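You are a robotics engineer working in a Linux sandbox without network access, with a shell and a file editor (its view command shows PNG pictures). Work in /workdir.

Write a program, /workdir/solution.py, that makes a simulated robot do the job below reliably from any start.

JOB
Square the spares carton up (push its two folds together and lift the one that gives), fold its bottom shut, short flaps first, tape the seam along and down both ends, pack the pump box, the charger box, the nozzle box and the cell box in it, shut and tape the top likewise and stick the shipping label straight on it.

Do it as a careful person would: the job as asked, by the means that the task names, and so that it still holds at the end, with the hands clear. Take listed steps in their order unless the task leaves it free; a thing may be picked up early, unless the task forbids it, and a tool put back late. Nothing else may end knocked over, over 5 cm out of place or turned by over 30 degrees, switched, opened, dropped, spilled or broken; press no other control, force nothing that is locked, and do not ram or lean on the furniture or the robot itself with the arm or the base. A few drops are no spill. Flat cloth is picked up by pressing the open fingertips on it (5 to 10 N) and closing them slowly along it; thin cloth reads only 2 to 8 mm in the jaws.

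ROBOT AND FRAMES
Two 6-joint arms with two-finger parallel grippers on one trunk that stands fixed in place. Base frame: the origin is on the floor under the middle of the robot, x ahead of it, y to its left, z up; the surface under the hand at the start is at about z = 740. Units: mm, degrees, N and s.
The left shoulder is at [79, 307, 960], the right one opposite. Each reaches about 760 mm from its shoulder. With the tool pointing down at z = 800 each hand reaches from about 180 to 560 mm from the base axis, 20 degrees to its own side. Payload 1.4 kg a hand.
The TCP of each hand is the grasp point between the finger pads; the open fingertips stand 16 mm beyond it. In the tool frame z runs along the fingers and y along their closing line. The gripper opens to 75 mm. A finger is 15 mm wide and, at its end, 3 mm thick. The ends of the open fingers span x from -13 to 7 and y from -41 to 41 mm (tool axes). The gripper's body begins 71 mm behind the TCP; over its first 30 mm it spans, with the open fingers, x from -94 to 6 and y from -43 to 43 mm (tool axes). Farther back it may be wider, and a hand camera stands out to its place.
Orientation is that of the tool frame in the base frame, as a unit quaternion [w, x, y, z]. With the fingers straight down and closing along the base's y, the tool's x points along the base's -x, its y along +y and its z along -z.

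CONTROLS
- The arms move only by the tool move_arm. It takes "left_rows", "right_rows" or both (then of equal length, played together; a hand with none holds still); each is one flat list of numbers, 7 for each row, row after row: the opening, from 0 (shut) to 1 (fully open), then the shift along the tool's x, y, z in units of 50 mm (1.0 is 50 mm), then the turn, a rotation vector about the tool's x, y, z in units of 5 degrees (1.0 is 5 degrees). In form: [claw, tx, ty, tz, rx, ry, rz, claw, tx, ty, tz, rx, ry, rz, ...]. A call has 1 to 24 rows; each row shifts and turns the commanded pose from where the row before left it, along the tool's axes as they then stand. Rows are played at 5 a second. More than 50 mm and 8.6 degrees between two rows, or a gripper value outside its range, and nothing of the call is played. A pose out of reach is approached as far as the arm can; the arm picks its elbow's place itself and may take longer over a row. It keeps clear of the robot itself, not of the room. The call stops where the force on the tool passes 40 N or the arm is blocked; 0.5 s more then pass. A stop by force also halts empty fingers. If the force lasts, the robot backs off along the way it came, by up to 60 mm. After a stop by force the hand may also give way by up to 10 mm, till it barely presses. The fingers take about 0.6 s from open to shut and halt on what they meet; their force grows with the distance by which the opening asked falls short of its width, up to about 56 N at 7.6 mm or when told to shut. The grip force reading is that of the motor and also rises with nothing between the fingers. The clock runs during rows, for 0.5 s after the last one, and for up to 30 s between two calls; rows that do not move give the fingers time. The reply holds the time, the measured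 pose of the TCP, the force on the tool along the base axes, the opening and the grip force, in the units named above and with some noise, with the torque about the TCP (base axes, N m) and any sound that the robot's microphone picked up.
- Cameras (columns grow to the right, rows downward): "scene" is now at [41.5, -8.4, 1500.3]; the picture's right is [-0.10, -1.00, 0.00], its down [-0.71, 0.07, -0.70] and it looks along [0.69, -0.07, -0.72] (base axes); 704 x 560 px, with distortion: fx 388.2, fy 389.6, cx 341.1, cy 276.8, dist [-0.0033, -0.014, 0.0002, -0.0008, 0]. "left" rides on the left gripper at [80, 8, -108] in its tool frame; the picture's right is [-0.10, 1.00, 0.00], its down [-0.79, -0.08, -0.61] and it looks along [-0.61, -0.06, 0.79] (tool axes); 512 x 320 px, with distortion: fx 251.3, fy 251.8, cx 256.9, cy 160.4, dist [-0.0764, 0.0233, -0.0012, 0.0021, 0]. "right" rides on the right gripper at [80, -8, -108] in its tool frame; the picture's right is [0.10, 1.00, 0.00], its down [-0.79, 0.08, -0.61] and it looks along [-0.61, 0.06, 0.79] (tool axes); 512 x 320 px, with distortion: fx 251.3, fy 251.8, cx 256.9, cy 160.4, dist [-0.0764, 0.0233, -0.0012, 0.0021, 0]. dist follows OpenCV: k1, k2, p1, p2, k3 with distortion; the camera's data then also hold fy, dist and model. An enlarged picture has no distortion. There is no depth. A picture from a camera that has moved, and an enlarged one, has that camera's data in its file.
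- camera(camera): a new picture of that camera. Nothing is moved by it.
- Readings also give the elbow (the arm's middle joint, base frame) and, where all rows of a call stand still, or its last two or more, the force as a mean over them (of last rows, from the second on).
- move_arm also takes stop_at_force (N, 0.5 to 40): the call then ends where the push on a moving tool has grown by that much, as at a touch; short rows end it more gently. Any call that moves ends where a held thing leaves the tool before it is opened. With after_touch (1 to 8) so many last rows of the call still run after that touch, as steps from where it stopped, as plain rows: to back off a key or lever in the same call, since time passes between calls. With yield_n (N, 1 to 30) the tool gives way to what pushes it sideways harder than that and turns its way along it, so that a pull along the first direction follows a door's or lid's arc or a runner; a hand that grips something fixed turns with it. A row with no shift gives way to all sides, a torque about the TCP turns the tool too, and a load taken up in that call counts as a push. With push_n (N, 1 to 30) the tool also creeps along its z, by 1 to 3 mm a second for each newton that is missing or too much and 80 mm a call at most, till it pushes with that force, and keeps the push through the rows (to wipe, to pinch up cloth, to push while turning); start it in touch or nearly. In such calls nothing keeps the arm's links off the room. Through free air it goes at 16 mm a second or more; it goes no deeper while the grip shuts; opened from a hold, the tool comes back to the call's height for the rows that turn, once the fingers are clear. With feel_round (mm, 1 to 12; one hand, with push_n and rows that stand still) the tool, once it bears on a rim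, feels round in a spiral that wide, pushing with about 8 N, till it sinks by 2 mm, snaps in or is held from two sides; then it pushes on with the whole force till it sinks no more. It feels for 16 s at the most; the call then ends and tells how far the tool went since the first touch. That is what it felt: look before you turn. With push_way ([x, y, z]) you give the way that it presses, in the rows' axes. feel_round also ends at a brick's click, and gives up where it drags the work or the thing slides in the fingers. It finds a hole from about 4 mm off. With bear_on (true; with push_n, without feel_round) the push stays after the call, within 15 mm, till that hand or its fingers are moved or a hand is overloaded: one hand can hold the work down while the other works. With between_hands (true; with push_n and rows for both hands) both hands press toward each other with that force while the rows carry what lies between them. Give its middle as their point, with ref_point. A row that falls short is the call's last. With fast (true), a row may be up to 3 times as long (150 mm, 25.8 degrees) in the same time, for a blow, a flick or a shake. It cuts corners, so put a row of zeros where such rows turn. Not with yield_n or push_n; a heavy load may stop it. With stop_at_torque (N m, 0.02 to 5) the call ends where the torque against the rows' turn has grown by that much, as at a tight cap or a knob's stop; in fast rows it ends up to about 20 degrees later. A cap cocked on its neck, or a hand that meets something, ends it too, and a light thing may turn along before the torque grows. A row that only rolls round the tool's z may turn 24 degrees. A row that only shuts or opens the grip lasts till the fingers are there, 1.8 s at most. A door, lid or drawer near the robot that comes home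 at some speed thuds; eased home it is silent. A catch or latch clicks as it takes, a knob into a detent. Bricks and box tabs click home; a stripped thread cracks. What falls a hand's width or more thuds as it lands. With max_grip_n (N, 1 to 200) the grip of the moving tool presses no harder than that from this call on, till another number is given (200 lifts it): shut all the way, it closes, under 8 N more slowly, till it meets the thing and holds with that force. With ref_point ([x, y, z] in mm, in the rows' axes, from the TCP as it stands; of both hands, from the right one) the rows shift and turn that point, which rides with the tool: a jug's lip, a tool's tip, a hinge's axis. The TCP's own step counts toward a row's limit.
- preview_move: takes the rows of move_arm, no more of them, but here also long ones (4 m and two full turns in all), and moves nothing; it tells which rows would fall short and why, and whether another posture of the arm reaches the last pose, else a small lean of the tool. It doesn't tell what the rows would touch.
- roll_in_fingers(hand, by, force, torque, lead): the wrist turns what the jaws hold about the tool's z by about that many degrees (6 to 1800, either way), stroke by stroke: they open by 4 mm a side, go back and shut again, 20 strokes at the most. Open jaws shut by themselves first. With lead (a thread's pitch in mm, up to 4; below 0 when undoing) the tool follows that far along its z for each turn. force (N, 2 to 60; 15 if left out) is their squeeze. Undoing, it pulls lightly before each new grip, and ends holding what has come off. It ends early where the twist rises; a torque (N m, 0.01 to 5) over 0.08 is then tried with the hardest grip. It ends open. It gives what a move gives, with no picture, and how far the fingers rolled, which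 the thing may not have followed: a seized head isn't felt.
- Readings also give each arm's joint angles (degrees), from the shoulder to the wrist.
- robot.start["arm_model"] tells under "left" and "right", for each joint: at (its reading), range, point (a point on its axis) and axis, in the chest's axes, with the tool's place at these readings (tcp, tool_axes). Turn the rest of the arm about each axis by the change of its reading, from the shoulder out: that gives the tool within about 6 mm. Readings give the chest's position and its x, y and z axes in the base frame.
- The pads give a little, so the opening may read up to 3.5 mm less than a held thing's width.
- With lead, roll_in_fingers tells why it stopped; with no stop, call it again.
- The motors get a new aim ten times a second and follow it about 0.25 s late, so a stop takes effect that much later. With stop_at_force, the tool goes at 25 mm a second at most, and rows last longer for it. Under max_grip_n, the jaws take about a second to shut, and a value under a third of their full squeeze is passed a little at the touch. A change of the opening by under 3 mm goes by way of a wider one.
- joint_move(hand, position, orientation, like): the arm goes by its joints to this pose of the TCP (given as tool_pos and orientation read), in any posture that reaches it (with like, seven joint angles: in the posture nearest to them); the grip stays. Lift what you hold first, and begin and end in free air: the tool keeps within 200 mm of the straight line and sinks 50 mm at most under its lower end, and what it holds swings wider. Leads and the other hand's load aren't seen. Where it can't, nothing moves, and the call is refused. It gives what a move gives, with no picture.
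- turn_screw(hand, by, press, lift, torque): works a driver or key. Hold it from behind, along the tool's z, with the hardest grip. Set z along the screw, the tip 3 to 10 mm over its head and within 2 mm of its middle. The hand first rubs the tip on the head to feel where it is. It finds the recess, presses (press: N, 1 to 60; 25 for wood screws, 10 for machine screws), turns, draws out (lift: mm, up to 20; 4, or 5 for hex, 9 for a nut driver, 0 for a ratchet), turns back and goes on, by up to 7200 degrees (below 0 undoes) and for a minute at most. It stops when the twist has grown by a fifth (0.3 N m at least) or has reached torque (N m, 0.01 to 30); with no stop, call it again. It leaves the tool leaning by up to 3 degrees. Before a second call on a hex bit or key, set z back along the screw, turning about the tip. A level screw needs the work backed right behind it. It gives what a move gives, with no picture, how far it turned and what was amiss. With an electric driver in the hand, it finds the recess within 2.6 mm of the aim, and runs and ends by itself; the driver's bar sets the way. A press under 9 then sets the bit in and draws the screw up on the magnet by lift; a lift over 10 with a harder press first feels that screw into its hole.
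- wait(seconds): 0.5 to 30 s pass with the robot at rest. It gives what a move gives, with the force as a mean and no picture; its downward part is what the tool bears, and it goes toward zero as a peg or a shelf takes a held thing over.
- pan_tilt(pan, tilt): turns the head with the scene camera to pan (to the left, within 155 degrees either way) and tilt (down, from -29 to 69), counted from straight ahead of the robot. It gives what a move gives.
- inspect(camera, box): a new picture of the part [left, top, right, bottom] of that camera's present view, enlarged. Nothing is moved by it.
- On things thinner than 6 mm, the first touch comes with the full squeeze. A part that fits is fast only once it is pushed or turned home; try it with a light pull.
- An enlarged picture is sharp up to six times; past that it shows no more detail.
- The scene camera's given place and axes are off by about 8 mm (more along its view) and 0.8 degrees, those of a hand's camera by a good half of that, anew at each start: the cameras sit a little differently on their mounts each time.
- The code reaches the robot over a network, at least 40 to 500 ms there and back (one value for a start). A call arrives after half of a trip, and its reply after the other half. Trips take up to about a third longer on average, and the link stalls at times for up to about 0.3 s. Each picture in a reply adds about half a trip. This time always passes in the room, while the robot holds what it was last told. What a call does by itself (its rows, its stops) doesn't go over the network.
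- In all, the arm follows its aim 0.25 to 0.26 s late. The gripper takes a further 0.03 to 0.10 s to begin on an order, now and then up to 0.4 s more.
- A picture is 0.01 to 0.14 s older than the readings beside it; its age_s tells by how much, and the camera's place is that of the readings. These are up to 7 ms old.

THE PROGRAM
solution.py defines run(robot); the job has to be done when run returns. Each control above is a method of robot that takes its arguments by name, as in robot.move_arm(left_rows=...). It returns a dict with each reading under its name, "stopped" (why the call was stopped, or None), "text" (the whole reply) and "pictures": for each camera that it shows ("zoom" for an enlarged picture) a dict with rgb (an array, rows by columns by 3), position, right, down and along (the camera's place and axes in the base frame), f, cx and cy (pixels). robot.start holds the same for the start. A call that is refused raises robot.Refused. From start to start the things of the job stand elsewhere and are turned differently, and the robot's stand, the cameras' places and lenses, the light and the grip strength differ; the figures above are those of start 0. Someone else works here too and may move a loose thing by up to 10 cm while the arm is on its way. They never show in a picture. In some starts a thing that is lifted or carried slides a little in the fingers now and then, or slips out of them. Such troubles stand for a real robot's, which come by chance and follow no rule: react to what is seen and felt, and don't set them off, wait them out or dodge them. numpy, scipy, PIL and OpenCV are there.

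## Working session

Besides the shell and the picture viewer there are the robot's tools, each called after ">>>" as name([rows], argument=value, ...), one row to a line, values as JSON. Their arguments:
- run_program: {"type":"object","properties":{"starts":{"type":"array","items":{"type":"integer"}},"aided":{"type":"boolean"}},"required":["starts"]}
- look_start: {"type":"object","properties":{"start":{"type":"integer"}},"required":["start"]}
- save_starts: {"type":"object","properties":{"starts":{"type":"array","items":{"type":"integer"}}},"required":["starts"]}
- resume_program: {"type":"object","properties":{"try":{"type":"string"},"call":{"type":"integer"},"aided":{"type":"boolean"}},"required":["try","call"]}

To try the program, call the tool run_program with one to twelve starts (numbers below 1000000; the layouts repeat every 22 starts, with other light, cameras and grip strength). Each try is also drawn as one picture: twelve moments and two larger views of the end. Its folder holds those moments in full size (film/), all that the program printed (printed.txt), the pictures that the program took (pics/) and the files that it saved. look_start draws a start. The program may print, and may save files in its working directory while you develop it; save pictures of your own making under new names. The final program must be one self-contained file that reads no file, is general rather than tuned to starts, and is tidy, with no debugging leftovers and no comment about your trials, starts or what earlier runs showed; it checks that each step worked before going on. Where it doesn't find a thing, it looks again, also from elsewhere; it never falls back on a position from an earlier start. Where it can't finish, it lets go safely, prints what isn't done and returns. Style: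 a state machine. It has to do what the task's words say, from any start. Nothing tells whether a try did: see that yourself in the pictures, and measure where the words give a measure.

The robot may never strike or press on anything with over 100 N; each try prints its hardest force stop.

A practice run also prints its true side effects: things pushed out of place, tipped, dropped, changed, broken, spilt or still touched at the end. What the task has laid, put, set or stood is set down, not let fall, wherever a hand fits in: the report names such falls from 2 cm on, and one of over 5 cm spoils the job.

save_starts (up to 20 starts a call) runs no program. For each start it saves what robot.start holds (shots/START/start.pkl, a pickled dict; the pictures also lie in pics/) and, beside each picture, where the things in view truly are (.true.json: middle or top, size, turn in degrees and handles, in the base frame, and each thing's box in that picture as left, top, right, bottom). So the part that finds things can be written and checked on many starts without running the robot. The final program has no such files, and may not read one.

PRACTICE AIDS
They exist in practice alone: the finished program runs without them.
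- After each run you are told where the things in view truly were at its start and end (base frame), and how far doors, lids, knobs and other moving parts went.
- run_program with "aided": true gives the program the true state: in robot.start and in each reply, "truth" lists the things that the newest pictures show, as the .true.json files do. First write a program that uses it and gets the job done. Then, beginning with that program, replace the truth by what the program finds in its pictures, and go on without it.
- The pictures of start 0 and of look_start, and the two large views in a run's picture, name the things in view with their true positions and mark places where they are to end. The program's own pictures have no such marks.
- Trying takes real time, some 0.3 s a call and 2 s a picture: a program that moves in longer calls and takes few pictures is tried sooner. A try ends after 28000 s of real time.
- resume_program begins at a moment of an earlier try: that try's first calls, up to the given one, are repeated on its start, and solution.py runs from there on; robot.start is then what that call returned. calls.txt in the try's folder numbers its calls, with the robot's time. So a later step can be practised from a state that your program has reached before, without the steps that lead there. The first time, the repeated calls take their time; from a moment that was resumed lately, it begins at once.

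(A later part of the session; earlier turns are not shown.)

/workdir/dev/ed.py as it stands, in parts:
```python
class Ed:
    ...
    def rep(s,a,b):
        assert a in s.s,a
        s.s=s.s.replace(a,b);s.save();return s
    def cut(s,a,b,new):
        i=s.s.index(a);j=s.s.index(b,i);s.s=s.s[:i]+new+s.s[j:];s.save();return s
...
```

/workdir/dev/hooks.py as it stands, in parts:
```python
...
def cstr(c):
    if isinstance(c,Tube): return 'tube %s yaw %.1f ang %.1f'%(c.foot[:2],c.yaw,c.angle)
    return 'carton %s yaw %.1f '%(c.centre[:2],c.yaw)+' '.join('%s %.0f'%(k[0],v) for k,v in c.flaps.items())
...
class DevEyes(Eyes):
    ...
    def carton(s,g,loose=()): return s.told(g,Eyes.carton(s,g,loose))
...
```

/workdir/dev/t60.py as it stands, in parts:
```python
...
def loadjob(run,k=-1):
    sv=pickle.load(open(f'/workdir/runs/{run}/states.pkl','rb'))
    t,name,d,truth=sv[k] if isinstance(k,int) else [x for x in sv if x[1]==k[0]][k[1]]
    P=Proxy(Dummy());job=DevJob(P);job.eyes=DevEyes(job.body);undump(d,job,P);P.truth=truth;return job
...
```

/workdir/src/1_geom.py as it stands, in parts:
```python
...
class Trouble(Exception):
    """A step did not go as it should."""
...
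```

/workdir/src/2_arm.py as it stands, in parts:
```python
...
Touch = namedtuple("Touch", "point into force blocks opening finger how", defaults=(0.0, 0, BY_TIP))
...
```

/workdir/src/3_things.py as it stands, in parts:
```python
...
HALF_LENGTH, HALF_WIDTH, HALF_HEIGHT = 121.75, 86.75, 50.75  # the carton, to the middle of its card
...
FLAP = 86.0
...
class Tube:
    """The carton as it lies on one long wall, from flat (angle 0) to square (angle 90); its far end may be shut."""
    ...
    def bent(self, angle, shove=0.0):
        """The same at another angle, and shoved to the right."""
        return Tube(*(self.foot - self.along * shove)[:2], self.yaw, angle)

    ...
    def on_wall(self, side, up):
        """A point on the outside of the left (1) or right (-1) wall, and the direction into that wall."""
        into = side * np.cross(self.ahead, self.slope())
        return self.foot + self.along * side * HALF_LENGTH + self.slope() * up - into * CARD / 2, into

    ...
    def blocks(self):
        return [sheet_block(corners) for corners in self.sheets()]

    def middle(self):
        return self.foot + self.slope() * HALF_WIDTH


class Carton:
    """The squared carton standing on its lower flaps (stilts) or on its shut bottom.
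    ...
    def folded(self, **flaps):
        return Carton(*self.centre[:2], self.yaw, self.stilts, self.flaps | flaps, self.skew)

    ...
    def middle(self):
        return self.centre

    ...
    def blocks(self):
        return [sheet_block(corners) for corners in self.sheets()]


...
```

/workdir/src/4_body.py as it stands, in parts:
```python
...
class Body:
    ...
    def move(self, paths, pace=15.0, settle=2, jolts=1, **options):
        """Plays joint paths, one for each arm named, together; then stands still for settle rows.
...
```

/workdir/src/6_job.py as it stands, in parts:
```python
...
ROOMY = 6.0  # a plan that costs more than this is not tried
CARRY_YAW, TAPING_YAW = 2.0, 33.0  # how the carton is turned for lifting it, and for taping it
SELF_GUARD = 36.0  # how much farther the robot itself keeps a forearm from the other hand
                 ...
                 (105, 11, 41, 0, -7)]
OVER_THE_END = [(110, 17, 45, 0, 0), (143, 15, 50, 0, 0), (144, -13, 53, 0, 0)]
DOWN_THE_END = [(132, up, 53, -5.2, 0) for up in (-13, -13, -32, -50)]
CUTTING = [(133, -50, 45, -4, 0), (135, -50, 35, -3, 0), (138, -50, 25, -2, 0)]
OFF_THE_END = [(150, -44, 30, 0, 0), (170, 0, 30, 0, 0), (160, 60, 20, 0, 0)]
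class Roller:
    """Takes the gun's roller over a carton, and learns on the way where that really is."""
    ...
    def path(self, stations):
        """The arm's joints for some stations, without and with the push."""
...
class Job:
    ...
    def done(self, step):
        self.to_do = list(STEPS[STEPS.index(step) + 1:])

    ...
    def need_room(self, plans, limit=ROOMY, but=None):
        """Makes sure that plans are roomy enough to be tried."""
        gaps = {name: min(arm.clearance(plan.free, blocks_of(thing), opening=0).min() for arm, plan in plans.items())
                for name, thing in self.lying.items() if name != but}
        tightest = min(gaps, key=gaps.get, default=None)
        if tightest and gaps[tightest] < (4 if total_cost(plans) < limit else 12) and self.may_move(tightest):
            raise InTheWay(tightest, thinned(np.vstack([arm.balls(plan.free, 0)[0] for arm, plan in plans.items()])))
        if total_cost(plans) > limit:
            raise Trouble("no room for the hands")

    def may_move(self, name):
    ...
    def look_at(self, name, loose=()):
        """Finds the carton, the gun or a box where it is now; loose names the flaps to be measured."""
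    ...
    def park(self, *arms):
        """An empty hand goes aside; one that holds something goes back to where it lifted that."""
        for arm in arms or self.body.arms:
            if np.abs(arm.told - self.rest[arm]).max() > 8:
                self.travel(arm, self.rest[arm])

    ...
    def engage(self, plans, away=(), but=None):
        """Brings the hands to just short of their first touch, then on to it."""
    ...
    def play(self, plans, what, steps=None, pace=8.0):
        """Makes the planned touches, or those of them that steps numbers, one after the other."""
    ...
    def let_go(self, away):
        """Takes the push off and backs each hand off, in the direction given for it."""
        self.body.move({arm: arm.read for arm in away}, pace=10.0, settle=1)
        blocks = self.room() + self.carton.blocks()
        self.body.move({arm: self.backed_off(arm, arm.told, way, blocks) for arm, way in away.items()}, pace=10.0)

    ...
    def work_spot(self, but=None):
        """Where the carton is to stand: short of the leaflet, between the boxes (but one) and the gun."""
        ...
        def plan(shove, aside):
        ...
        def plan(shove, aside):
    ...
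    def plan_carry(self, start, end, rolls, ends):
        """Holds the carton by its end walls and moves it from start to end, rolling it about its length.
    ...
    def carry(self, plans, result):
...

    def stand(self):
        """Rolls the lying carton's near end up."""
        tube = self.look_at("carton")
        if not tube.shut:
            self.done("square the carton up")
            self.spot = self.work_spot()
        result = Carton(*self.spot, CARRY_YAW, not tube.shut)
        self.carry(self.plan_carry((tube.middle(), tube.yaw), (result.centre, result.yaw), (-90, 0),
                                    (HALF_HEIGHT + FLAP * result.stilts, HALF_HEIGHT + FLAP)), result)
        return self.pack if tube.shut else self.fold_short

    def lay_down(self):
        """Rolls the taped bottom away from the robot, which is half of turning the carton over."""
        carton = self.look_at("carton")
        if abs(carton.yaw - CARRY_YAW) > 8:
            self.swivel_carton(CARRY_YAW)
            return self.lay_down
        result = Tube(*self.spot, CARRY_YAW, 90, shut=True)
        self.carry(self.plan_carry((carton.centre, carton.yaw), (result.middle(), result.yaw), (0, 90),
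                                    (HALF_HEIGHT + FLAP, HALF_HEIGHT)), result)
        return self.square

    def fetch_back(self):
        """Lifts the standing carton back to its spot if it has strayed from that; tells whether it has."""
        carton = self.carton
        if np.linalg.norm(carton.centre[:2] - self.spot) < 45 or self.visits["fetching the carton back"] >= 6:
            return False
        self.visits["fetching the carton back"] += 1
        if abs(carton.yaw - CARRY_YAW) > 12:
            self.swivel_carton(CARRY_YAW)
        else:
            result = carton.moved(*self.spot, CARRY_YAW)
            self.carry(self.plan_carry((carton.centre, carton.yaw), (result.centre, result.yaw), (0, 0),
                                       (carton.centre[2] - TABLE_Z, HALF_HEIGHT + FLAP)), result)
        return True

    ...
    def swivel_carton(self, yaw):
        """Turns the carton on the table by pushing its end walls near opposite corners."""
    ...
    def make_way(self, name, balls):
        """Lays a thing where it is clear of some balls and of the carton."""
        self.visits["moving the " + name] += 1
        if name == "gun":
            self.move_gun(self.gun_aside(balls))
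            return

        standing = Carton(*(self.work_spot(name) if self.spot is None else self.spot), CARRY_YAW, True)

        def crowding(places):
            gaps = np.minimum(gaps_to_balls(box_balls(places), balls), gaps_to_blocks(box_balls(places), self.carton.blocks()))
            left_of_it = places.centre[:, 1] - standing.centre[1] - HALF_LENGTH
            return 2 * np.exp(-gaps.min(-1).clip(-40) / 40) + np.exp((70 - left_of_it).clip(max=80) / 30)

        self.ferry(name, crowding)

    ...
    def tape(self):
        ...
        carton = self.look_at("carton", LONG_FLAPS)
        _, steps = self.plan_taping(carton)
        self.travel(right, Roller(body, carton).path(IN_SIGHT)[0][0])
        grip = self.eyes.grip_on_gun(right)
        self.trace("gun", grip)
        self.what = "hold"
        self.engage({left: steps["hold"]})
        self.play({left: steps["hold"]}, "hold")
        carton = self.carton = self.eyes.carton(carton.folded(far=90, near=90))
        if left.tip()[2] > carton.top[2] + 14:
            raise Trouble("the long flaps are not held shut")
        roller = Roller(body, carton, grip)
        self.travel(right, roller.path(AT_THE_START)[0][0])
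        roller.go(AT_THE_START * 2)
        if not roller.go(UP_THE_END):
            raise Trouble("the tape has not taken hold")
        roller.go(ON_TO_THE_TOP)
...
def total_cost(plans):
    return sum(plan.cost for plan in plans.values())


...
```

```bash
cd /workdir; grep -n "==\|no room\|carry\|square\|raise" runs/095_start8/log.txt | head -60; sed -n 1,200p dev/hooks.py
```

```text
1:== start 0
2:== survey 6
4:== calibrate_in_air 8
6:== survey 160
9:== calibrate_on_table 160
11:== survey 263
14:== square 263
16:== pop_open 263
29:== square 331
32:== raise_walls 331
33:  plan raise l 0.81 (-75,58)-(-67,29) r 0.01 (95,87)-(-84,66)
34:== square 392
36:== overbend 392
37:  plan square l 0.57 (-59,39)-(-59,29) r 0.26 (34,12)-(56,39)
38:== square 467
40:== stand 467
42:  plan carry l 0.07 (-71,11)-(-93,5) r 6.05 (62,22)-(66,23)
43:stand: no room for the hands
44:== stand 467
46:  plan carry l 0.07 (-69,7)-(-92,6) r 6.08 (62,22)-(66,23)
47:stand: no room for the hands
48:== stand 467
50:  plan carry l 0.07 (-71,11)-(-93,5) r 6.05 (62,22)-(66,23)
51:stand: no room for the hands
52:== stand 467
54:  plan carry l 0.07 (-71,11)-(-93,5) r 6.06 (62,22)-(66,23)
55:stand: no room for the hands
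56:== stand 467
58:  plan carry l 0.07 (-69,7)-(-92,6) r 6.04 (62,22)-(66,23)
59:stand: no room for the hands
60:== stand 467
62:  plan carry l 0.07 (-69,7)-(-92,6) r 6.04 (62,22)-(66,23)
63:stand: no room for the hands
64:== stand 467
66:  plan carry l 0.07 (-71,11)-(-93,5) r 6.05 (62,22)-(66,23)
67:stand: no room for the hands
# ================= DEV HOOKS
import pickle, time, builtins
LOG=[]
def print(*a,**k):
    if not LOG: LOG.append(open('log.txt','w'))
    builtins.print(*a,**k,file=LOG[0],flush=True)
    t=' '.join(map(str,a))
    if len(a)==1 and not k and t[:1] not in ' +-T' and '(' not in t[:4] or t.startswith(('The ','Not done')): builtins.print(int(NOW[0]),t[:70])
NOW=[0]
np.set_printoptions(precision=1,suppress=True,linewidth=190)
class Proxy:
    def __init__(s,r): s.r=r;s.start=r.start;s.Refused=r.Refused;s.truth={};s.t=r.start.get('t',0);s.n=0;s.last=r.start;s.eat(r.start)
    def eat(s,x):
        s.t=NOW[0]=x.get('t',s.t);s.last=x
        if 'truth' in x:
            T=x['truth'];T=T['things'] if isinstance(T,dict) else T
            s.fresh=set()
            for t in T: s.truth[t['name']]=dict(t,at=s.t)
        if x.get('stopped'): print('  !! stop',s.t,x['stopped'][:75],x.get('left_contact_force'),x.get('right_contact_force'))
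        for l in x.get('text','').split('\n'):
            if 'out of reach' in l: print('  !!',l[:200])
        return x
    def __getattr__(s,k):
        f=getattr(s.r,k)
        def g(**kw): s.n+=1;return s.eat(f(**kw))
        return g
def dump(o,seen):
    if isinstance(o,(Proxy,)): return ('@proxy',)
    if isinstance(o,View): return None
    if o is NO_LOAD: return ('@noload',)
    if o is TAPING_GRIP: return ('@tg',)
    if isinstance(o,Grip) and o in CARRYING_GRIPS: return ('@cg',CARRYING_GRIPS.index(o))
    if isinstance(o,Arm) and id(o) in seen: return ('@arm',o.name)
    if isinstance(o,Body) and id(o) in seen: return ('@body',)
    if isinstance(o,tuple) and hasattr(o,'_fields'): return ('@nt',type(o).__name__,[dump(v,seen) for v in o])
    if isinstance(o,Counter): return o
    if isinstance(o,dict): return ('@dict',[(dump(k,seen),dump(v,seen)) for k,v in o.items()])
    if isinstance(o,(list,tuple)): return ('@'+type(o).__name__,[dump(v,seen) for v in o])
    if type(o).__module__==Job.__module__ and hasattr(o,'__dict__'):
        seen.add(id(o));return ('@obj',type(o).__name__,{k:dump(v,seen) for k,v in o.__dict__.items()})
    return o
def undump(o,job,proxy):
    if not(isinstance(o,tuple) and o and isinstance(o[0],str) and o[0][0]=='@'): return o
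    u=lambda v:undump(v,job,proxy);k=o[0]
    if k=='@proxy': return proxy
    if k=='@noload': return NO_LOAD
    if k=='@tg': return TAPING_GRIP
    if k=='@cg': return CARRYING_GRIPS[o[1]]
    if k=='@arm': return getattr(job.body,o[1])
    if k=='@body': return job.body
    if k=='@nt': return globals()[o[1]](*map(u,o[2]))
    if k=='@dict': return {u(a):u(b) for a,b in o[1]}
    if k=='@list': return [u(v) for v in o[1]]
    if k=='@tuple': return tuple(u(v) for v in o[1])
    C=globals()[o[1]]
    x={'Job':job,'DevJob':job,'Body':job.body,'Eyes':job.eyes,'DevEyes':job.eyes}.get(o[1]) or (getattr(job.body,o[2]['name']) if o[1]=='Arm' else C.__new__(C))
    for a,b in o[2].items(): setattr(x,a,u(b))
    return x
def tval(P,n):
    t=P.truth.get(n);return t
def true_carton(P,guess):
    t={k[14:]:v for k,v in P.truth.items() if k.startswith('spares carton') and 'centre' in v};c=lambda n:vec(*t[n]['centre'])
    if isinstance(guess,Tube):
        w=max((k for k in t if k.endswith('wall')),key=lambda k:t[k]['at']);ang=t[w]['now'] if 'back' not in w else 180-t[w]['now']
        if guess.shut:
            f=t[''];yaw=guess.yaw+wrap(f['yaw']+90-guess.yaw,90);return Tube(*c('')[:2],yaw,90,True)
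        if '' in t: return Tube(*c('')[:2],t['']['yaw']+90,ang)
        k=Tube(0,0,heading(c('left top flap')-c('left bottom flap')),ang)
        return Tube(*(c('back wall')-k.slope()*2*HALF_WIDTH)[:2],k.yaw,ang)
    up='top' if not guess.stilts else 'bottom';new=max(v['at'] for v in t.values())
    if t['']['at']<new-0.01: print('   (front wall is old)')
    yaw=guess.yaw+wrap(t['']['yaw']+90-guess.yaw,180);ex=yawed(yaw)[:,0];m=1 if (c('')-guess.centre)@ex<0 else -1
    C=c('')+ex*m*HALF_WIDTH;names={'left':'left','right':'right','front':'near' if m>0 else 'far','back':'far' if m>0 else 'near'}
    fl=dict(guess.flaps)
    for k,n in names.items():
        if f'{k} {up} flap' in t: fl[n]=t[f'{k} {up} flap']['now']
    return Carton(*C[:2],yaw,guess.stilts,fl)
def cstr(c):
    if isinstance(c,Tube): return 'tube %s yaw %.1f ang %.1f'%(c.foot[:2],c.yaw,c.angle)
    return 'carton %s yaw %.1f '%(c.centre[:2],c.yaw)+' '.join('%s %.0f'%(k[0],v) for k,v in c.flaps.items())
def brief(P):
    t={k[14:]:v for k,v in P.truth.items() if k.startswith('spares carton') and 'centre' in v}
    if not t: return ''
    new=max(v['at'] for v in t.values());t={k:v for k,v in t.items() if v['at']==new}
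    s=' '.join('%s=%g'%(''.join(w[0] for w in k.split()),v['now']) for k,v in sorted(t.items()) if 'now' in v and abs(v['now'])>2.5 and k not in('back wall','right wall'))
    f=t.get('');return (('%s y%g t%g '%(f['centre'],f['yaw'],f['tilt'])) if f else '')+s+(' (old)' if new<P.t-0.01 else '')
def cs(c): return np.r_[c.foot[:2],c.yaw,c.angle] if isinstance(c,Tube) else np.r_[c.centre[:2],c.yaw,list(c.flaps.values())]
class DevEyes(Eyes):
    def tr(s,n):
        P=s.body.robot;t=P.truth.get(n);return t if t and t['at']>=P.t-0.01 else None
    def err(s,n,c,yaw,dy=0,per=180):
        t=s.tr(n);return '%s(%.0f %.0f %.0f%s)'%(n[:3],*(c[:2]-vec(*t['centre'][:2])),wrap(yaw-t['yaw']-dy,per),' TILT%g'%t['tilt'] if t.get('tilt') else '') if t else '%s[%.0f %.0f %.0f]'%(n[:3],*c[:2],yaw)
    def view(s,*a,**k):
        v=Eyes.view(s,*a,**k);s.dev_view=v;return v
    def table(s):
        r=Eyes.table(s);print('  table',vec(*r[0]),r[1].ravel(),end=' ');return r
    def label(s,g): l=Eyes.label(s,g);print(s.err('shipping label',l.centre,heading(l.axes[:,0]),90,360),end=' ');return l
    def stuck_label(s,c):
        l=Eyes.stuck_label(s,c);print('  label',(l.centre-c.top)@c.axes,'%.1f'%wrap(heading(l.axes[:,0])-c.yaw-90,180),s.err('shipping label',l.centre,heading(l.axes[:,0]),90));return l
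    def gun(s,g): r=Eyes.gun(s,g);print(s.err('red tape gun',r.centre,r.yaw,0,360),end=' ');return r
    def box(s,n,g,but=()): r=Eyes.box(s,n,g,but);print(s.err(n+' box',r.centre,heading(r.axes[:,0])),end='\n' if n=='cell' else ' ');return r
    def packed_box(s,n,g,c):
        r=Eyes.packed_box(s,n,g,c);print('  packed',r and s.err(n+' box',r.centre,heading(r.axes[:,0])));return r
    def told(s,g,c):
        try: e='err %s'%(cs(c)-cs(true_carton(s.body.robot,g or c))).round().astype(int)
        except Exception: e=''
        print('  see',cstr(c),e,end='\n' if g else ' ')
        if LOOKS: pickle.dump((dump(g,set()),dump(c,set()),dict(s.body.robot.truth),s.mount,s.tone,s.body.robot.last['pictures']['zoom'],s.dev_view.clear.astype(np.uint8)),open('see_%06.1f.pkl'%s.body.robot.t,'wb'))
        return c
    def carton(s,g,loose=()): return s.told(g,Eyes.carton(s,g,loose))
    def tube(s,g): return s.told(g,Eyes.tube(s,g))
    def sight(s,arm,on_table=False):
        p=arm.tip();ok=Eyes.sight(s,arm,on_table);d=np.linalg.norm(arm.tip()-p);print(('T' if on_table else '+') if ok else '-',end='%.1f'%d if d>.5 else '');return ok
    def taped(s,c):
        r=Eyes.taped(s,c);v=s.dev_view;print('  tape',100*np.array([v.share(v.blue,[p-c.across*52,p+c.across*52])-v.share(v.blue,[p]) for p in c.seam_patches()]));return r
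    def missing(s,things):
        r=Eyes.missing(s,things)
        if r: print('  missing',r)
        return r
    def calibrate(s):
        m=Eyes.calibrate(s);print(' cal %d'%m,s.mount,*(['%s %s %s'%(a.base-Arm(a.name).base,rotation_vector(a.tilt)[:2],a.offsets) for a in s.body.arms] if s.sightings[-1][-1] else []));return m
class Halt(Exception): pass
class DevJob(Job):
    def come_clear(s):
        s.troubles=getattr(s,'troubles',0)+1
        if s.troubles>RECOVER: raise Halt()
        Job.come_clear(s)
    def note(s,what,plans):
        print('  plan',what,' '.join('%s %.2f (%d,%d)-(%d,%d)'%(a.name[0],p.cost,*[v for R in(a.pose(p.free[0])[1],a.pose(p.free[-1])[1]) for v in(heading(R[:,2]),-math.degrees(math.asin(R[2,2]*.99999)))]) for a,p in plans.items()))
    def trace(s,*w):
        if w[0]=='gun':
            A=s.right;o,G=TAPING_GRIP.thing_pose(*A.pose());c,R=w[1].thing_pose(*A.pose());t=s.eyes.tr('red tape gun');ax=s.carton.axes
            print('  gun seen-model roller',(c+R@ROLLER-o-G@ROLLER)@ax,'rot',rotation_vector(R@G.T)@ax,'true-seen',t and (t['centre']-c)@ax)
            return
        if w[0]=='pop' and (VERBOSE is True or 'pop' in VERBOSE):
            print('   ',*['%.1f'%x if isinstance(x,float) else x for x in w],*['%s tip%s F%s lag %.0f/%.0f/%.0f'%(a.name[0],a.tip(),a.push(a.tip()),np.linalg.norm(a.pose(a.told)[0]-a.pose()[0]),np.linalg.norm(rotation_vector(a.pose(a.told)[1].T@a.pose()[1])),np.abs(a.told-a.read).max()) for a in s.body.arms],brief(s.body.robot));return
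        if w[0] in('grip','set','load') and w[1]!='gun' and (VERBOSE is True or w[0] in VERBOSE):
            A=[a for a in s.body.arms if np.abs(a.told-PARKED).max()>8][-1];t=s.body.robot.truth.get(w[1]+' box');p,R=A.pose()
            if t: print('   ',*w,'tcp',p,'box-in-tool',(vec(*t['centre'])-p)@R,'dyaw %.1f'%wrap(t['yaw']-heading(R[:,0]),180),'tilt',t.get('tilt'),'F',A.push(p),'' if t['at']==s.body.robot.t else 'old')
            return
        if VERBOSE is True or w[0] in VERBOSE: print('   ',*['%.1f'%x if isinstance(x,float) else x for x in w],*['%s%s'%(a.name[0],a.push(a.tip())) for a in s.body.arms if np.abs(a.told-PARKED).max()>8],brief(s.body.robot))
def roll_trace(s,st):
    A=s.arm;o,G=s.grip.thing_pose(*A.pose());ro=o+G@ROLLER;c=s.carton;r=lambda v:' '.join('%.0f'%x for x in v)
    print('    roll',r(st),'|',r((ro-c.top)@c.axes),'| F',A.push(ro)@c.axes,'sh',r(s.shift),'| ao',r(s.aim_off),s.body.robot.last.get('heard') or '',brief(s.body.robot)[:26])
Roller.trace=roll_trace
def patch(job):
    if CALFROM:
        d=pickle.load(open(CALFROM,'rb'));job.eyes.sightings=[(getattr(job.body,s[0]),*s[1:]) for s in d];job.eyes.calibrate()
    if job.eyes.table_top is None: job.eyes.table_top=job.table
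    job.eyes.head=None;job.eyes.turn_head(HEAD)
def run(robot):
    P=Proxy(robot);job=DevJob(P)
    job.eyes=DevEyes(job.body)
    state=job.start;saves=[]
    if RESUME:
        saves=[x for x in pickle.load(open(f'/workdir/runs/{RESUME}/states.pkl','rb')) if x[0]<=P.t+0.05]
        t,name,d,truth=saves.pop();undump(d,job,P);P.truth=truth|P.truth;state=getattr(job,STATE or name);job.body.take(robot.start);patch(job);print('resume',t,P.t,name)
    n=0;count={}
    try:
        while state and state.__name__!=UNTIL:
            saves.append((P.t,state.__name__,dump(job,set()),dict(P.truth)));pickle.dump(saves,open('states.pkl','wb'))
            count[state.__name__]=count.get(state.__name__,0)+1
            if count[state.__name__]>MAXREP+8*(state.__name__=='pack'): print('too many '+state.__name__);break
            print('==',state.__name__,int(P.t),end=' ' if VERBOSE==() else '\n')
            state=job.step(state)
    except Halt: print('HALT')
    except Exception: import traceback;print('CRASH',1);builtins.print(traceback.format_exc()[-600:])
    saves.append((P.t,state.__name__ if state else 'end',dump(job,set()),dict(P.truth)));pickle.dump(saves,open('states.pkl','wb'))
```

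```bash
cd /workdir; export OMP_NUM_THREADS=1 OPENBLAS_NUM_THREADS=1
python - <<'E'
import sys;sys.path.insert(0,'dev')
from ed import Ed
e=Ed('src/6_job.py')
e.rep('carton = self.carton = self.eyes.carton(carton.folded(far=90, near=90))','carton = self.carton = carton.folded(far=90, near=90)')
e.rep('(144, -13, 53, 0, 0)]','(144, -19, 53, 0, 0)]')
e.rep('DOWN_THE_END = [(132, up, 53, -5.2, 0) for up in (-13, -13, -32, -50)]','DOWN_THE_END = [(128, up, 53, -5.2, 0) for up in (-19, -19, -34, -50)]')
e.rep('CUTTING = [(133, -50, 45, -4, 0), (135, -50, 35, -3, 0), (138, -50, 25, -2, 0)]','CUTTING = [(129, -50, 45, -4, 0), (131, -50, 35, -3, 0), (134, -50, 25, -2, 0)]')
E
cat dev/ed.py; grep -n "OVER_THE_END\|DOWN_THE_END =\|CUTTING =" src/6_job.py | head -4
python dev/build.py >/dev/null
cat > /tmp/a.py <<'E'
exec(open('/workdir/dev/t60.py').read().split("\nif __name__=='__main__':\n    job")[0])
import builtins,time
job=loadjob('095_start8',('stand',1));P=builtins.print
t=job.carton;P(cstr(t),job.spot,job.leaflet,{k:v.centre[:2] for k,v in job.lying.items()})
for y in (-338,-310,-280,-250):
  for yaw in (7,0,-7):
    o=[]
    for cy in (2,-6,-12):
        tube=Tube(413,y,yaw,90);result=Carton(*job.spot,cy,True)
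        pl=job.plan_carry((tube.middle(), tube.yaw), (result.centre, result.yaw), (-90, 0),(HALF_HEIGHT + FLAP * result.stilts, HALF_HEIGHT + FLAP))
        o.append('%.2f/%.2f'%(pl[job.left].cost,pl[job.right].cost))
    P(y,yaw,*o)
E
time python /tmp/a.py
```

```text
class Ed:
    def __init__(s,p): s.p='/workdir/'+p;s.s=open(s.p).read()
    def rep(s,a,b):
        assert a in s.s,a
        s.s=s.s.replace(a,b);s.save();return s
    def cut(s,a,b,new):
        i=s.s.index(a);j=s.s.index(b,i);s.s=s.s[:i]+new+s.s[j:];s.save();return s
    def save(s): open(s.p,'w').write(s.s)
33:OVER_THE_END = [(110, 17, 45, 0, 0), (143, 15, 50, 0, 0), (144, -19, 53, 0, 0)]
34:DOWN_THE_END = [(128, up, 53, -5.2, 0) for up in (-19, -19, -34, -50)]
35:CUTTING = [(129, -50, 45, -4, 0), (131, -50, 35, -3, 0), (134, -50, 25, -2, 0)]
1157:        roller.go(OVER_THE_END + DOWN_THE_END + CUTTING + OFF_THE_END)
tube [ 413.2 -338.5] yaw 7.0 ang 93.7 [ 420. -280.] (np.float64(647.6687322318245), np.float64(-320.1330270664725), np.float64(-0.30901587084728377)) {'gun': array([ 550.8, -665.6]), 'pump': array([347.9, -18.1]), 'charger': array([538.9, -66.4]), 'nozzle': array([573.4,  23. ]), 'cell': array([432.9, -61.8])}
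-338 7 0.07/6.54 0.06/4.94 0.06/100003.20
-338 0 0.06/3.97 0.05/2.75 0.05/2.21
-338 -7 0.05/2.65 0.05/1.71 0.05/1.32
-310 7 0.07/4.46 0.07/3.20 0.07/2.62
-310 0 0.07/2.92 0.06/1.91 0.06/1.48
-310 -7 0.07/2.02 0.06/1.24 0.06/0.91
-280 7 0.07/3.29 0.06/2.18 0.07/1.71
-280 0 0.06/2.24 0.05/1.38 0.06/1.03
-280 -7 0.07/1.64 0.06/0.94 0.07/0.67
-250 7 0.09/2.50 0.08/1.61 0.08/1.25
-250 0 0.07/1.81 0.07/1.08 0.07/0.81
-250 -7 0.05/1.39 0.05/0.77 0.06/0.57
real	0m21.315s
user	0m19.954s
sys	0m0.851s
```

```bash
cd /workdir; export OMP_NUM_THREADS=1 OPENBLAS_NUM_THREADS=1
python - <<'E'
import sys;sys.path.insert(0,'dev')
from ed import Ed
e=Ed('src/6_job.py')
e.rep('CARRY_YAW, TAPING_YAW = 2.0, 33.0  # how the carton is turned for lifting it, and for taping it','TAPING_YAW = 33.0  # how the carton is turned for taping it')
e.rep('''        if total_cost(plans) > limit:
            raise Trouble("no room for the hands")
''','''        if total_cost(plans) > limit * (1 if self.visits["lacking room"] < 3 else 2):
            self.visits["lacking room"] += 1
            raise Trouble("no room for the hands")
        self.visits["lacking room"] = 0
''')
e.rep('''        """Makes sure that plans are roomy enough to be tried."""''','''        """Makes sure that plans are roomy enough to be tried; less will do where new looks have brought no better."""''')
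e.cut('    def stand(self):','    def lay_down(self):','''    def carry_yaw(self):
        """How the carton is turned at its spot, so that the right fingers meet its end wall squarely enough to lift it."""
        return np.interp(self.spot[1], (-300, -220), (-8, 2))

    def stand(self):
        """Rolls the lying carton's near end up."""
        tube = self.look_at("carton")
        if not tube.shut:
            self.done("square the carton up")
            self.spot = self.work_spot()
        result = Carton(*self.spot, self.carry_yaw(), not tube.shut)
        plans = self.plan_carry((tube.middle(), tube.yaw), (result.centre, result.yaw), (-90, 0),
                                (HALF_HEIGHT + FLAP * result.stilts, HALF_HEIGHT + FLAP))
        if plans[self.right].cost > 2.3 and tube.foot[1] < self.spot[1] + 15 and self.visits["shove_left"] < 4:
            return self.shove_left
        self.carry(plans, result)
        return self.pack if tube.shut else self.fold_short

    def shove_left(self):
        """Pushes the lying carton to the left, low down and short of its middle, which also turns it a little."""
        tube, arm, room = self.carton, self.right, self.room()
        tubes = [tube.bent(tube.angle, -far) for far in (0, 20, 40)]
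        touches = [Touch(moved.on_wall(-1, 22)[0] - tube.ahead * 25, tube.along, tube.along * 0.6, room + moved.blocks())
                   for moved in tubes]
        plans = {arm: arm.plan(touches)}
        self.engage(plans)
        self.play(plans, "shove")
        self.carton = tubes[-1]
        self.let_go({arm: -tube.along})
        self.park()
        return self.stand

''')
e.rep('''        if abs(carton.yaw - CARRY_YAW) > 8:
            self.swivel_carton(CARRY_YAW)
            return self.lay_down
        result = Tube(*self.spot, CARRY_YAW, 90, shut=True)''','''        if abs(carton.yaw - self.carry_yaw()) > 8:
            self.swivel_carton(self.carry_yaw())
            return self.lay_down
        result = Tube(*self.spot, self.carry_yaw(), 90, shut=True)''')
e.rep('''        if abs(carton.yaw - CARRY_YAW) > 12:
            self.swivel_carton(CARRY_YAW)
        else:
            result = carton.moved(*self.spot, CARRY_YAW)''','''        if abs(carton.yaw - self.carry_yaw()) > 12:
            self.swivel_carton(self.carry_yaw())
        else:
            result = carton.moved(*self.spot, self.carry_yaw())''')
e.rep('self.swivel_carton(CARRY_YAW)','self.swivel_carton(self.carry_yaw())')
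e.rep('''        standing = Carton(*(self.work_spot(name) if self.spot is None else self.spot), CARRY_YAW, True)
''','''        spot = self.work_spot(name) if self.spot is None else self.spot
''')
e.rep('places.centre[:, 1] - standing.centre[1] - HALF_LENGTH','places.centre[:, 1] - spot[1] - HALF_LENGTH')
e=Ed('src/3_things.py')
e.rep('return Tube(*(self.foot - self.along * shove)[:2], self.yaw, angle)','return Tube(*(self.foot - self.along * shove)[:2], self.yaw, angle, self.shut)')
E
grep -n CARRY_YAW src/* dev/hooks.py dev/mock.py dev/t37.py; cat dev/mock.py; python dev/build.py
```

```text
"""kinematic mock: python3 mock.py layouts... ; uses ../solution.py (dev build)"""
import sys,json,pickle,os,time,io,contextlib
os.chdir('/tmp');exec(compile(open('/workdir/solution.py').read(),'solution.py','exec'))
def layout(s):
    d={}
    for cam in ('left','right','scene'):
        T=json.load(open(f'/workdir/shots/{s}/pics/000_{cam}.true.json'));T=T['things'] if isinstance(T,dict) else T
        d.update({t['name']:t for t in T})
    f=f'/workdir/runs/039_start{s+22}/log.pkl'
    if os.path.exists(f): d.update(pickle.load(open(f,'rb'))['truth'])
    tb=true_carton(type('P',(),dict(truth={k:dict(v,at=0) for k,v in d.items()}))(),Tube(0,0,0,0))
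    sh=d.get('folded teal t-shirt',dict(centre=[257,446]))['centre'];sx=round((sh[0]-7)/50)*50+7;sy=round((sh[1]+4)/50)*50-4
    d.setdefault('carton leaflet',dict(name='carton leaflet',centre=[sx+382,sy-631,873],yaw=-90))
    d.setdefault('red tape gun',dict(name='red tape gun',centre=[tb.foot[0]+69+(60 if s==8 else 0),tb.foot[1]-406,769],yaw=10))
    return d,tb
class Mock:
    class Refused(Exception): pass
    def __init__(s,lay):
        s.A={n:Arm(n) for n in('left','right')};st=pickle.load(open(f'/workdir/shots/{lay}/start.pkl','rb'))
        s.q={n:np.delete(np.array(st[n+'_joint angles']),2) for n in s.A};s.w={n:75. for n in s.A};s.t=0;s.held={n:False for n in s.A};s.truth,s.tube=layout(lay);s.start=s.reply();s.start['truth']=list(s.truth.values())
    def reply(s):
        r=dict(t=round(s.t,1),stopped=None,text='',heard='rip')
        for n in s.A: r[n+'_joint angles']=np.insert(s.q[n],2,0).tolist();r[n+'_grip_width']=s.w[n]
        return r
    def move_arm(s,**k):
        for n,A in s.A.items():
            if n+'_rows' in k:
                p,R=A.pose(s.q[n]);rows=np.reshape(k[n+'_rows'],(-1,7));assert len(rows)<=24
                for r in rows:
                    assert np.linalg.norm(r[1:4])<=1 and np.linalg.norm(r[4:])*5<=8.6 and 0<=r[0]<=1,r
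                    p=p+R@r[1:4]*50;R=R@rotation_of(r[4:]*5)
                s.q[n]=A.joints(p,R);s.w[n]=r[0]*75 if r[0] else (s.w[n]-26 if 'max_grip_n' in k else s.w[n] if s.held[n] else 0);s.held[n]=not r[0] and(s.held[n] or 'max_grip_n' in k)
                if 'max_grip_n' in k and not r[0]: pass
        s.t+=len(rows)*.2+.7;return s.reply()
    def wait(s,seconds): s.t+=seconds;return s.reply()
    def __getattr__(s,k): return lambda **kw:s.reply()
class MockEyes:
    def __init__(s,body):
        s.body=body;s.T=body.robot.r.truth;s.sightings=[];s.wide=type('W',(),dict(place=vec(41,-8,1500)))
    def xy(s,n,d=0): return (*s.T[n]['centre'][:2],s.T[n]['yaw']+d)
    def table(s):
        x,y,yaw=s.xy('carton leaflet',90);x-=100;return (x,y,yaw),np.array([[x-345,y-460],[x,y+455]])
    def label(s,g): return label_block(*s.xy('shipping label',90))
    def carton(s,g,loose=()): return g
    def tube(s,g): return g or s.body.robot.r.tube
    def missing(s,things): return []
    def taped(s,c): return True
    def grip_on_gun(s,a): return TAPING_GRIP
    def still_there(s,c): return False
    def box(s,n,g,but=()): return g or box_block(n,*s.xy(n+' box'))
    def stuck_label(s,c): return Block(c.top+c.across*LABEL_ASIDE,yawed(c.yaw-90),vec(57,38,0))
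    def packed_box(s,n,g,c): return g
    def gun(s,g): return g or Gun(*s.xy('red tape gun'))
    def sight(s,arm,on=False): s.sightings.append((on,));return True
    def calibrate(s): return 30
if os.path.exists('/workdir/dev/mock_extra.py'): exec(open('/workdir/dev/mock_extra.py').read())
def go(lay):
    P=Proxy(Mock(lay));job=DevJob(P);job.eyes=MockEyes(job.body);state=job.start;job.sink=lambda *a:True;out=[];t0=time.time();job.trace=lambda *a:None;job.mock=True
    job.note=(lambda w,p:(max(x.cost for x in p.values())>1.6 or w in('drag',os.environ.get('W'))) and out.append('%s:%s'%(w,'/'.join('%.1f'%min(x.cost,99) for x in sorted(p.items(),key=lambda i:i[0].name) for x in x[1:])))) if len(LAYS)>1 else job.note
    globals()['print']=builtins.print
    if len(LAYS)>1: globals()['print']=lambda *a,**k:out.append('<'+' '.join(map(str,a)).replace(' is in the way','').replace('the ','')+'>')
    try:
        for _ in range(150):
            if not state or state.__name__==UNTIL: break
            if job.visits[state.__name__]>14: raise Trouble('loop')
            state=job.step(state)
    except (Trouble,Halt) as e: out.append('TROUBLE %s %s'%(state.__name__,e))
    __import__('builtins').print(lay,job.spot,'%ds %dcalls %.0fcpu'%(P.t,P.n,time.time()-t0),' '.join(out),flush=True)
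LAYS=[int(a) for a in sys.argv[1:]] or list(range(22))
if __name__=='__main__':
    if len(LAYS)==1: go(LAYS[0])
    else:
        import multiprocessing as mp
        with mp.Pool(2) as p: p.map(go,LAYS,1)
```

```bash
cd /workdir; export OMP_NUM_THREADS=1 OPENBLAS_NUM_THREADS=1; grep -n "bent(" src/5_eyes.py; python dev/build.py RECOVER=6; time timeout 560 python dev/mock.py 8 9 4 19 5 20 16 1 2 3 2>&1 | cut -c1-400
```

```text
9 [ 462. -210.] 1304s 489calls 38cpu raise:1.7/0.0 <    roll -160 -50 -25 0 0 | 7 -163 -24 | F [-0.7  1.3 -4.8] sh 0 0 0 | ao -4 2 -6 rip [499.0, -205.0, 742.0] y-9> <    roll -160 -50 -25 0 0 | 4 -162 -31 | F [-0.7  1.3 -4.8] sh 0 0 0 | ao -6 3 -12 rip [499.0, -205.0, 742.0] y-9> <    roll -132 -50 -25 5 0 | -13 -55 -13 | F [-0.2  1.9 -4.7] sh 0 0 0 | ao 0 3 -18 rip [499.0, -205.0, 742.0] y-9> <t
8 [ 420. -270.] 1787s 675calls 47cpu pop 34:0.3/2.1 carry:0.1/1.9 <    roll -160 -50 -25 0 0 | 8 -160 -25 | F [-1.2  1.3 -4.6] sh 0 0 0 | ao -4 -0 -6 rip [404.0, -274.0, 742.0] y-8> <    roll -160 -50 -25 0 0 | 4 -160 -31 | F [-1.2  1.3 -4.6] sh 0 0 0 | ao -6 -0 -12 rip [404.0, -274.0, 742.0] y-8> <    roll -132 -50 -25 5 0 | -6 -54 -6 | F [-1.9  1.5 -4.4] sh 0 0 0 | ao -3 -0 -18 rip [404.0, -274.
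19 [ 394. -200.] 1736s 671calls 67cpu pop 0:0.5/1.7 <    roll -160 -50 -25 0 0 | 7 -161 -27 | F [-1.2  1.3 -4.6] sh 0 0 0 | ao -4 1 -6 rip [425.0, -200.0, 742.0] y-9> <    roll -160 -50 -25 0 0 | 4 -161 -33 | F [-1.2  1.3 -4.6] sh 0 0 0 | ao -6 1 -12 rip [425.0, -200.0, 742.0] y-9> <    roll -132 -50 -25 5 0 | -9 -54 -10 | F [-1.6  1.5 -4.4] sh 0 0 0 | ao -1 1 -18 rip [425.0, -200.0, 742.0] y-9> <
4 [ 340. -160.] 1790s 691calls 105cpu pop 34:0.9/1.6 <pop_open: gun> <gun->415,-626,0> pop 34:0.9/1.9 carry:0.3/1.9 <    roll -160 -50 -25 0 0 | 8 -165 -32 | F [-0.6  1.3 -4.7] sh 0 0 0 | ao -4 2 -6 rip [346.0, -161.0, 742.0] y-7> <    roll -160 -50 -25 0 0 | 4 -162 -38 | F [-0.7  1.2 -4.7] sh 0 0 0 | ao -6 4 -12 rip [346.0, -161.0, 742.0] y-7> <    roll -132 -50 -25 5 0 | -19 -56 -21 | F [ 1.1  2
5 [ 447. -150.] 1185s 442calls 35cpu <    roll -160 -50 -25 0 0 | 8 -165 -25 | F [-0.5  1.3 -4.8] sh 0 0 0 | ao -4 2 -6 rip [476.0, -155.0, 742.0] y-7> <    roll -160 -50 -25 0 0 | 4 -163 -31 | F [-0.5  1.3 -4.8] sh 0 0 0 | ao -6 4 -12 rip [476.0, -155.0, 742.0] y-7> <    roll -132 -50 -25 5 0 | -16 -55 -16 | F [ 0.2  2.1 -4.8] sh 0 0 0 | ao -0 4 -18 rip [476.0, -155.0, 742.0] y-7> <tape: gun is h
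20 [ 420. -220.] 1258s 481calls 29cpu pop 0:0.1/1.9 <    roll -160 -50 -25 0 0 | 7 -160 -25 | F [-1.1  1.3 -4.7] sh 0 0 0 | ao -4 -0 -6 rip [476.0, -236.0, 742.0] y-8> <    roll -160 -50 -25 0 0 | 4 -160 -31 | F [-1.2  1.3 -4.6] sh 0 0 0 | ao -6 0 -12 rip [476.0, -236.0, 742.0] y-8> <    roll -132 -50 -25 5 0 | -7 -54 -7 | F [-1.7  1.6 -4.4] sh 0 0 0 | ao -2 0 -18 rip [476.0, -236.0, 742.0] y-8> <
16 [ 420. -180.] 1219s 467calls 35cpu <    roll -160 -50 -25 0 0 | 7 -163 -26 | F [-0.9  1.3 -4.7] sh 0 0 0 | ao -4 1 -6 rip [475.0, -200.0, 742.0] y-9> <    roll -160 -50 -25 0 0 | 4 -162 -32 | F [-0.9  1.3 -4.7] sh 0 0 0 | ao -5 2 -12 rip [475.0, -200.0, 742.0] y-9> <    roll -132 -50 -25 5 0 | -13 -54 -13 | F [-0.5  1.9 -4.7] sh 0 0 0 | ao 1 2 -18 rip [475.0, -200.0, 742.0] y-9> <tape: gun is h
1 [ 387. -150.] 1730s 667calls 74cpu <    roll -160 -50 -25 0 0 | 8 -165 -29 | F [-0.6  1.3 -4.8] sh 0 0 0 | ao -4 3 -6 rip [366.0, -72.0, 742.0] y-78> <    roll -160 -50 -25 0 0 | 4 -163 -35 | F [-0.6  1.3 -4.7] sh 0 0 0 | ao -6 4 -12 rip [366.0, -72.0, 742.0] y-78> <    roll -132 -50 -25 5 0 | -18 -55 -19 | F [ 0.5  2.3 -4.8] sh 0 0 0 | ao -0 4 -18 rip [366.0, -72.0, 742.0] y-78> <tape: gun is h
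2 [ 420. -250.] 1874s 711calls 80cpu pop -68:2.9/1.5 raise:4.5/0.0 <raise_walls: nozzle> raise:4.0/0.0 <raise_walls: cell> drag:0.0 raise:4.0/0.0 <raise_walls: cell> drag:0.0 raise:4.0/0.0 <raise_walls: cell> drag:0.0 raise:4.0/0.0 carry:0.1/1.7 <    roll -160 -50 -25 0 0 | 7 -160 -26 | F [-1.2  1.3 -4.7] sh 0 0 0 | ao -4 -0 -6 rip [475.0, -200.0, 742.0] y-9> <    roll -160 -50 -25 0 0 | 4 -160 -3
3 [ 420. -150.] 1865s 720calls 49cpu <raise_walls: nozzle> <raise_walls: pump> <    roll -160 -50 -25 0 0 | 8 -165 -26 | F [-0.6  1.3 -4.8] sh 0 0 0 | ao -4 2 -6 rip [475.0, -200.0, 742.0] y-9> <    roll -160 -50 -25 0 0 | 4 -163 -33 | F [-0.6  1.3 -4.8] sh 0 0 0 | ao -6 4 -12 rip [475.0, -200.0, 742.0] y-9> <    roll -132 -50 -25 5 0 | -16 -55 -17 | F [ 0.2  2.1 -4.8] sh 0 0 0 | ao 0 4 -18 rip [4
real	4m56.638s
user	8m49.917s
sys	0m8.750s
```

```bash
cd /workdir; export OMP_NUM_THREADS=1 OPENBLAS_NUM_THREADS=1; cat dev/mock_extra.py; cat >> dev/mock_extra.py <<'E'

def _go(s,stations):
    s.body.move({s.arm:s.path(stations)[0]});return True
Roller.go=_go
E
time timeout 560 python dev/mock.py 8 2 20 9 2>&1 | cut -c1-600
```

```text
_mg=Job.move_gun
def mg(s,goal): print('gun->%d,%d,%d'%(*goal.centre[:2],goal.yaw)) if s.to_do==list(STEPS) else 0;_mg(s,goal)
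Job.move_gun=mg
Body.span=lambda s:250
SPAN=[]
_po=Job.pop_open
def pop_open(s):
    Body.span=lambda b:(lambda z:415-max(0,z-760))(b.right.tip()[2]);
    try: return _po(s)
    finally: Body.span=lambda s:250
Job.pop_open=pop_open
8 [ 420. -270.] 1720s 626calls 46cpu pop 34:0.3/2.1 carry:0.1/1.9 <The job is done.>
20 [ 420. -220.] 1275s 475calls 29cpu pop 0:0.1/1.9 <stand: charger> drag:0.2 drag:0.2 drag:0.2 ferry:99.0 <pack: no way to bring cell box nearer> ferry:99.0 <pack: no way to bring cell box nearer> ferry:99.0 <pack: no way to bring cell box nearer> ferry:99.0 <pack: no way to bring cell box nearer> ferry:99.0 <pack: no way to bring cell box nearer> ferry:99.0 <pack: no way to bring cell box nearer> TROUBLE pack loop
2 [ 420. -250.] 1868s 687calls 82cpu pop -68:2.9/1.5 raise:4.5/0.0 <raise_walls: nozzle> raise:4.0/0.0 <raise_walls: cell> drag:0.0 raise:4.0/0.0 <raise_walls: cell> drag:0.0 raise:4.0/0.0 <raise_walls: cell> drag:0.0 raise:4.0/0.0 carry:0.1/1.7 ferry:2.4 <put_gun_down: no way for left arm> <stick_label: no way for right arm> <The job is done.>
9 [ 462. -210.] 1331s 491calls 39cpu raise:1.7/0.0 drag:0.1 drag:0.1 drag:0.1 ferry:5.4 drag:0.6 drag:0.6 drag:0.6 ferry:99.0 <pack: nozzle> ferry:99.0 <pack: nozzle> ferry:99.0 <pack: nozzle> ferry:99.0 <pack: cell> drag:0.1 ferry:99.0 <pack: cell> drag:0.1 ferry:99.0 <pack: cell> drag:0.1 ferry:99.0 <pack: no way to bring charger box nearer> TROUBLE pack loop
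real	1m54.522s
user	3m10.526s
sys	0m2.547s
```

```bash
cd /workdir; cat dev/build.py; cat src/1_geom.py | head -40; grep -n "trace\|note(\|what" src/*.py | grep -v '"""\|#' | cut -c1-170
```

```text
#!/usr/bin/env python3
"""build.py [final] [KEY=value ...]; at=RUN:state[:k] prints the call to resume from"""
import sys,glob,pickle,py_compile,os
src=''.join(open(f).read() for f in sorted(glob.glob('/workdir/src/[0-9]*.py')))
if 'final' in sys.argv:
    open('/workdir/solution.py','w').write(src.rstrip()+'\n')
else:
    o=dict(LOOKS='True',CALFROM='None',RESUME='None',STATE='None',UNTIL='None',VERBOSE='()',MAXREP='9',RECOVER='2');extra=''
    for a in sys.argv[1:]:
        k,v=a.split('=',1)
        if k=='at':
            run,st,*n=v.split(':');run=os.path.basename(sorted(glob.glob('/workdir/runs/'+run+'*'),key=len)[0])
            t=[x[0] for x in pickle.load(open(f'/workdir/runs/{run}/states.pkl','rb')) if x[1]==st][int(n[0]) if n else 0]
            c=[l.split() for l in open(f'/workdir/runs/{run}/calls.txt')];c=[x for x in c if x and x[0].isdigit() and float(x[1])<=t+0.051]
            print('resume',run,'call',c[-1][0],c[-1][1],t);o['RESUME']=repr(run)
        elif k=='x': extra+=open('/workdir/dev/'+v).read()
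        elif k in('STATE','UNTIL','CALFROM'): o[k]=repr(v)
        elif k=='VERBOSE': o[k]='True' if v=='1' else repr(tuple(v.split(',')))
        else: o[k]=v
    open('/workdir/solution.py','w').write(src+''.join(f'{k}={v}\n' for k,v in o.items())+open('/workdir/dev/hooks.py').read()+extra)
py_compile.compile('/workdir/solution.py',doraise=True)
"""Squares the spares carton up, shuts and tapes its bottom, packs it, shuts and tapes its top, labels it.

The job is a state machine (class Job). Each state looks with the head camera, plans the hands' poses
against a model of the room, acts, and looks again to see whether the step worked.
Units: mm, degrees, N; base frame unless said otherwise.
"""
import copy
import itertools
import math
import re
from collections import Counter, namedtuple

import cv2
import numpy as np
from scipy.optimize import least_squares, minimize
from scipy.sparse.csgraph import dijkstra
from scipy.spatial.distance import cdist
from scipy.spatial.transform import Rotation

# ---------------------------------------------------------------------------------------------- geometry

EYE = np.eye(3)
AHEAD, LEFT, UP = EYE
TABLE_Z = 740.0

Block = namedtuple("Block", "centre axes half")


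class Trouble(Exception):
    """A step did not go as it should."""


def vec(*parts):
    return np.array(parts, float)


def unit(v):
    v = np.asarray(v, float)
    return v / np.linalg.norm(v, axis=-1, keepdims=True)

src/4_body.py:93:                raise Trouble("what a hand held has slipped from it")
src/5_eyes.py:380:    def find(self, what, guess, finder, least):
src/5_eyes.py:395:        raise Unseen(f"the {what} is not to be seen")
src/5_eyes.py:422:    def on_table(self, what, guess, finder, least, but=(), beyond=130):
src/5_eyes.py:429:        return self.find(what, guess, find_there, least)
src/6_job.py:70:            self.trace(station)
src/6_job.py:75:    def trace(self, station):
src/6_job.py:243:    def pair(self, what, left, right, left_choices=None, right_choices=None, swivel=(24, 24)):
src/6_job.py:257:        self.what = what
src/6_job.py:260:    def note(self, what, plans):
src/6_job.py:265:        self.note(getattr(self, "what", ""), plans); self.what = ""
src/6_job.py:274:    def play(self, plans, what, steps=None, pace=8.0):
src/6_job.py:282:            self.trace(what, k)
src/6_job.py:295:        self.trace("table", *(arm.tip()[2] for arm in down))
src/6_job.py:424:        self.note("pop %d" % aside, plans)
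src/6_job.py:444:            self.trace("pop", angles[-1], max(squeezes), body.span(), right.tip()[2] - height)
src/6_job.py:720:                self.trace("fold", k, *lags, *slides)
src/6_job.py:763:        self.what = "crease"
src/6_job.py:845:        self.trace("grip", held.name, arm.width)
src/6_job.py:864:        self.trace("load", name)
src/6_job.py:932:        self.note("in", {arm: Plan(way, way, (), cost)})
src/6_job.py:947:        self.trace("down", str(offset), str(miss))
src/6_job.py:951:        self.trace("down", str(arm.pose()[0] - arm.pose(way[-1])[0]))
src/6_job.py:963:        self.trace("set", name)
src/6_job.py:979:        self.trace("pump", across, along, twist)
src/6_job.py:1015:        self.trace("set", name)
src/6_job.py:1064:        self.note("ferry", {arm: Plan([arm.joints(*grip.tool_pose(b.centre, b.axes)) for b in (box, place)], 0, (), costs.min())})
src/6_job.py:1092:        self.what = "drag"
src/6_job.py:1162:        self.trace("gun", grip)
src/6_job.py:1163:        self.what = "hold"
src/6_job.py:1249:        self.note("label", {arm: Plan(way, way, (), cost)})
src/6_job.py:1283:        self.note("stick", plans)
src/6_job.py:1308:        self.what = "dab"
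src/6_job.py:1313:            self.trace("dab")
src/6_job.py:1324:    def trace(self, *words):
```

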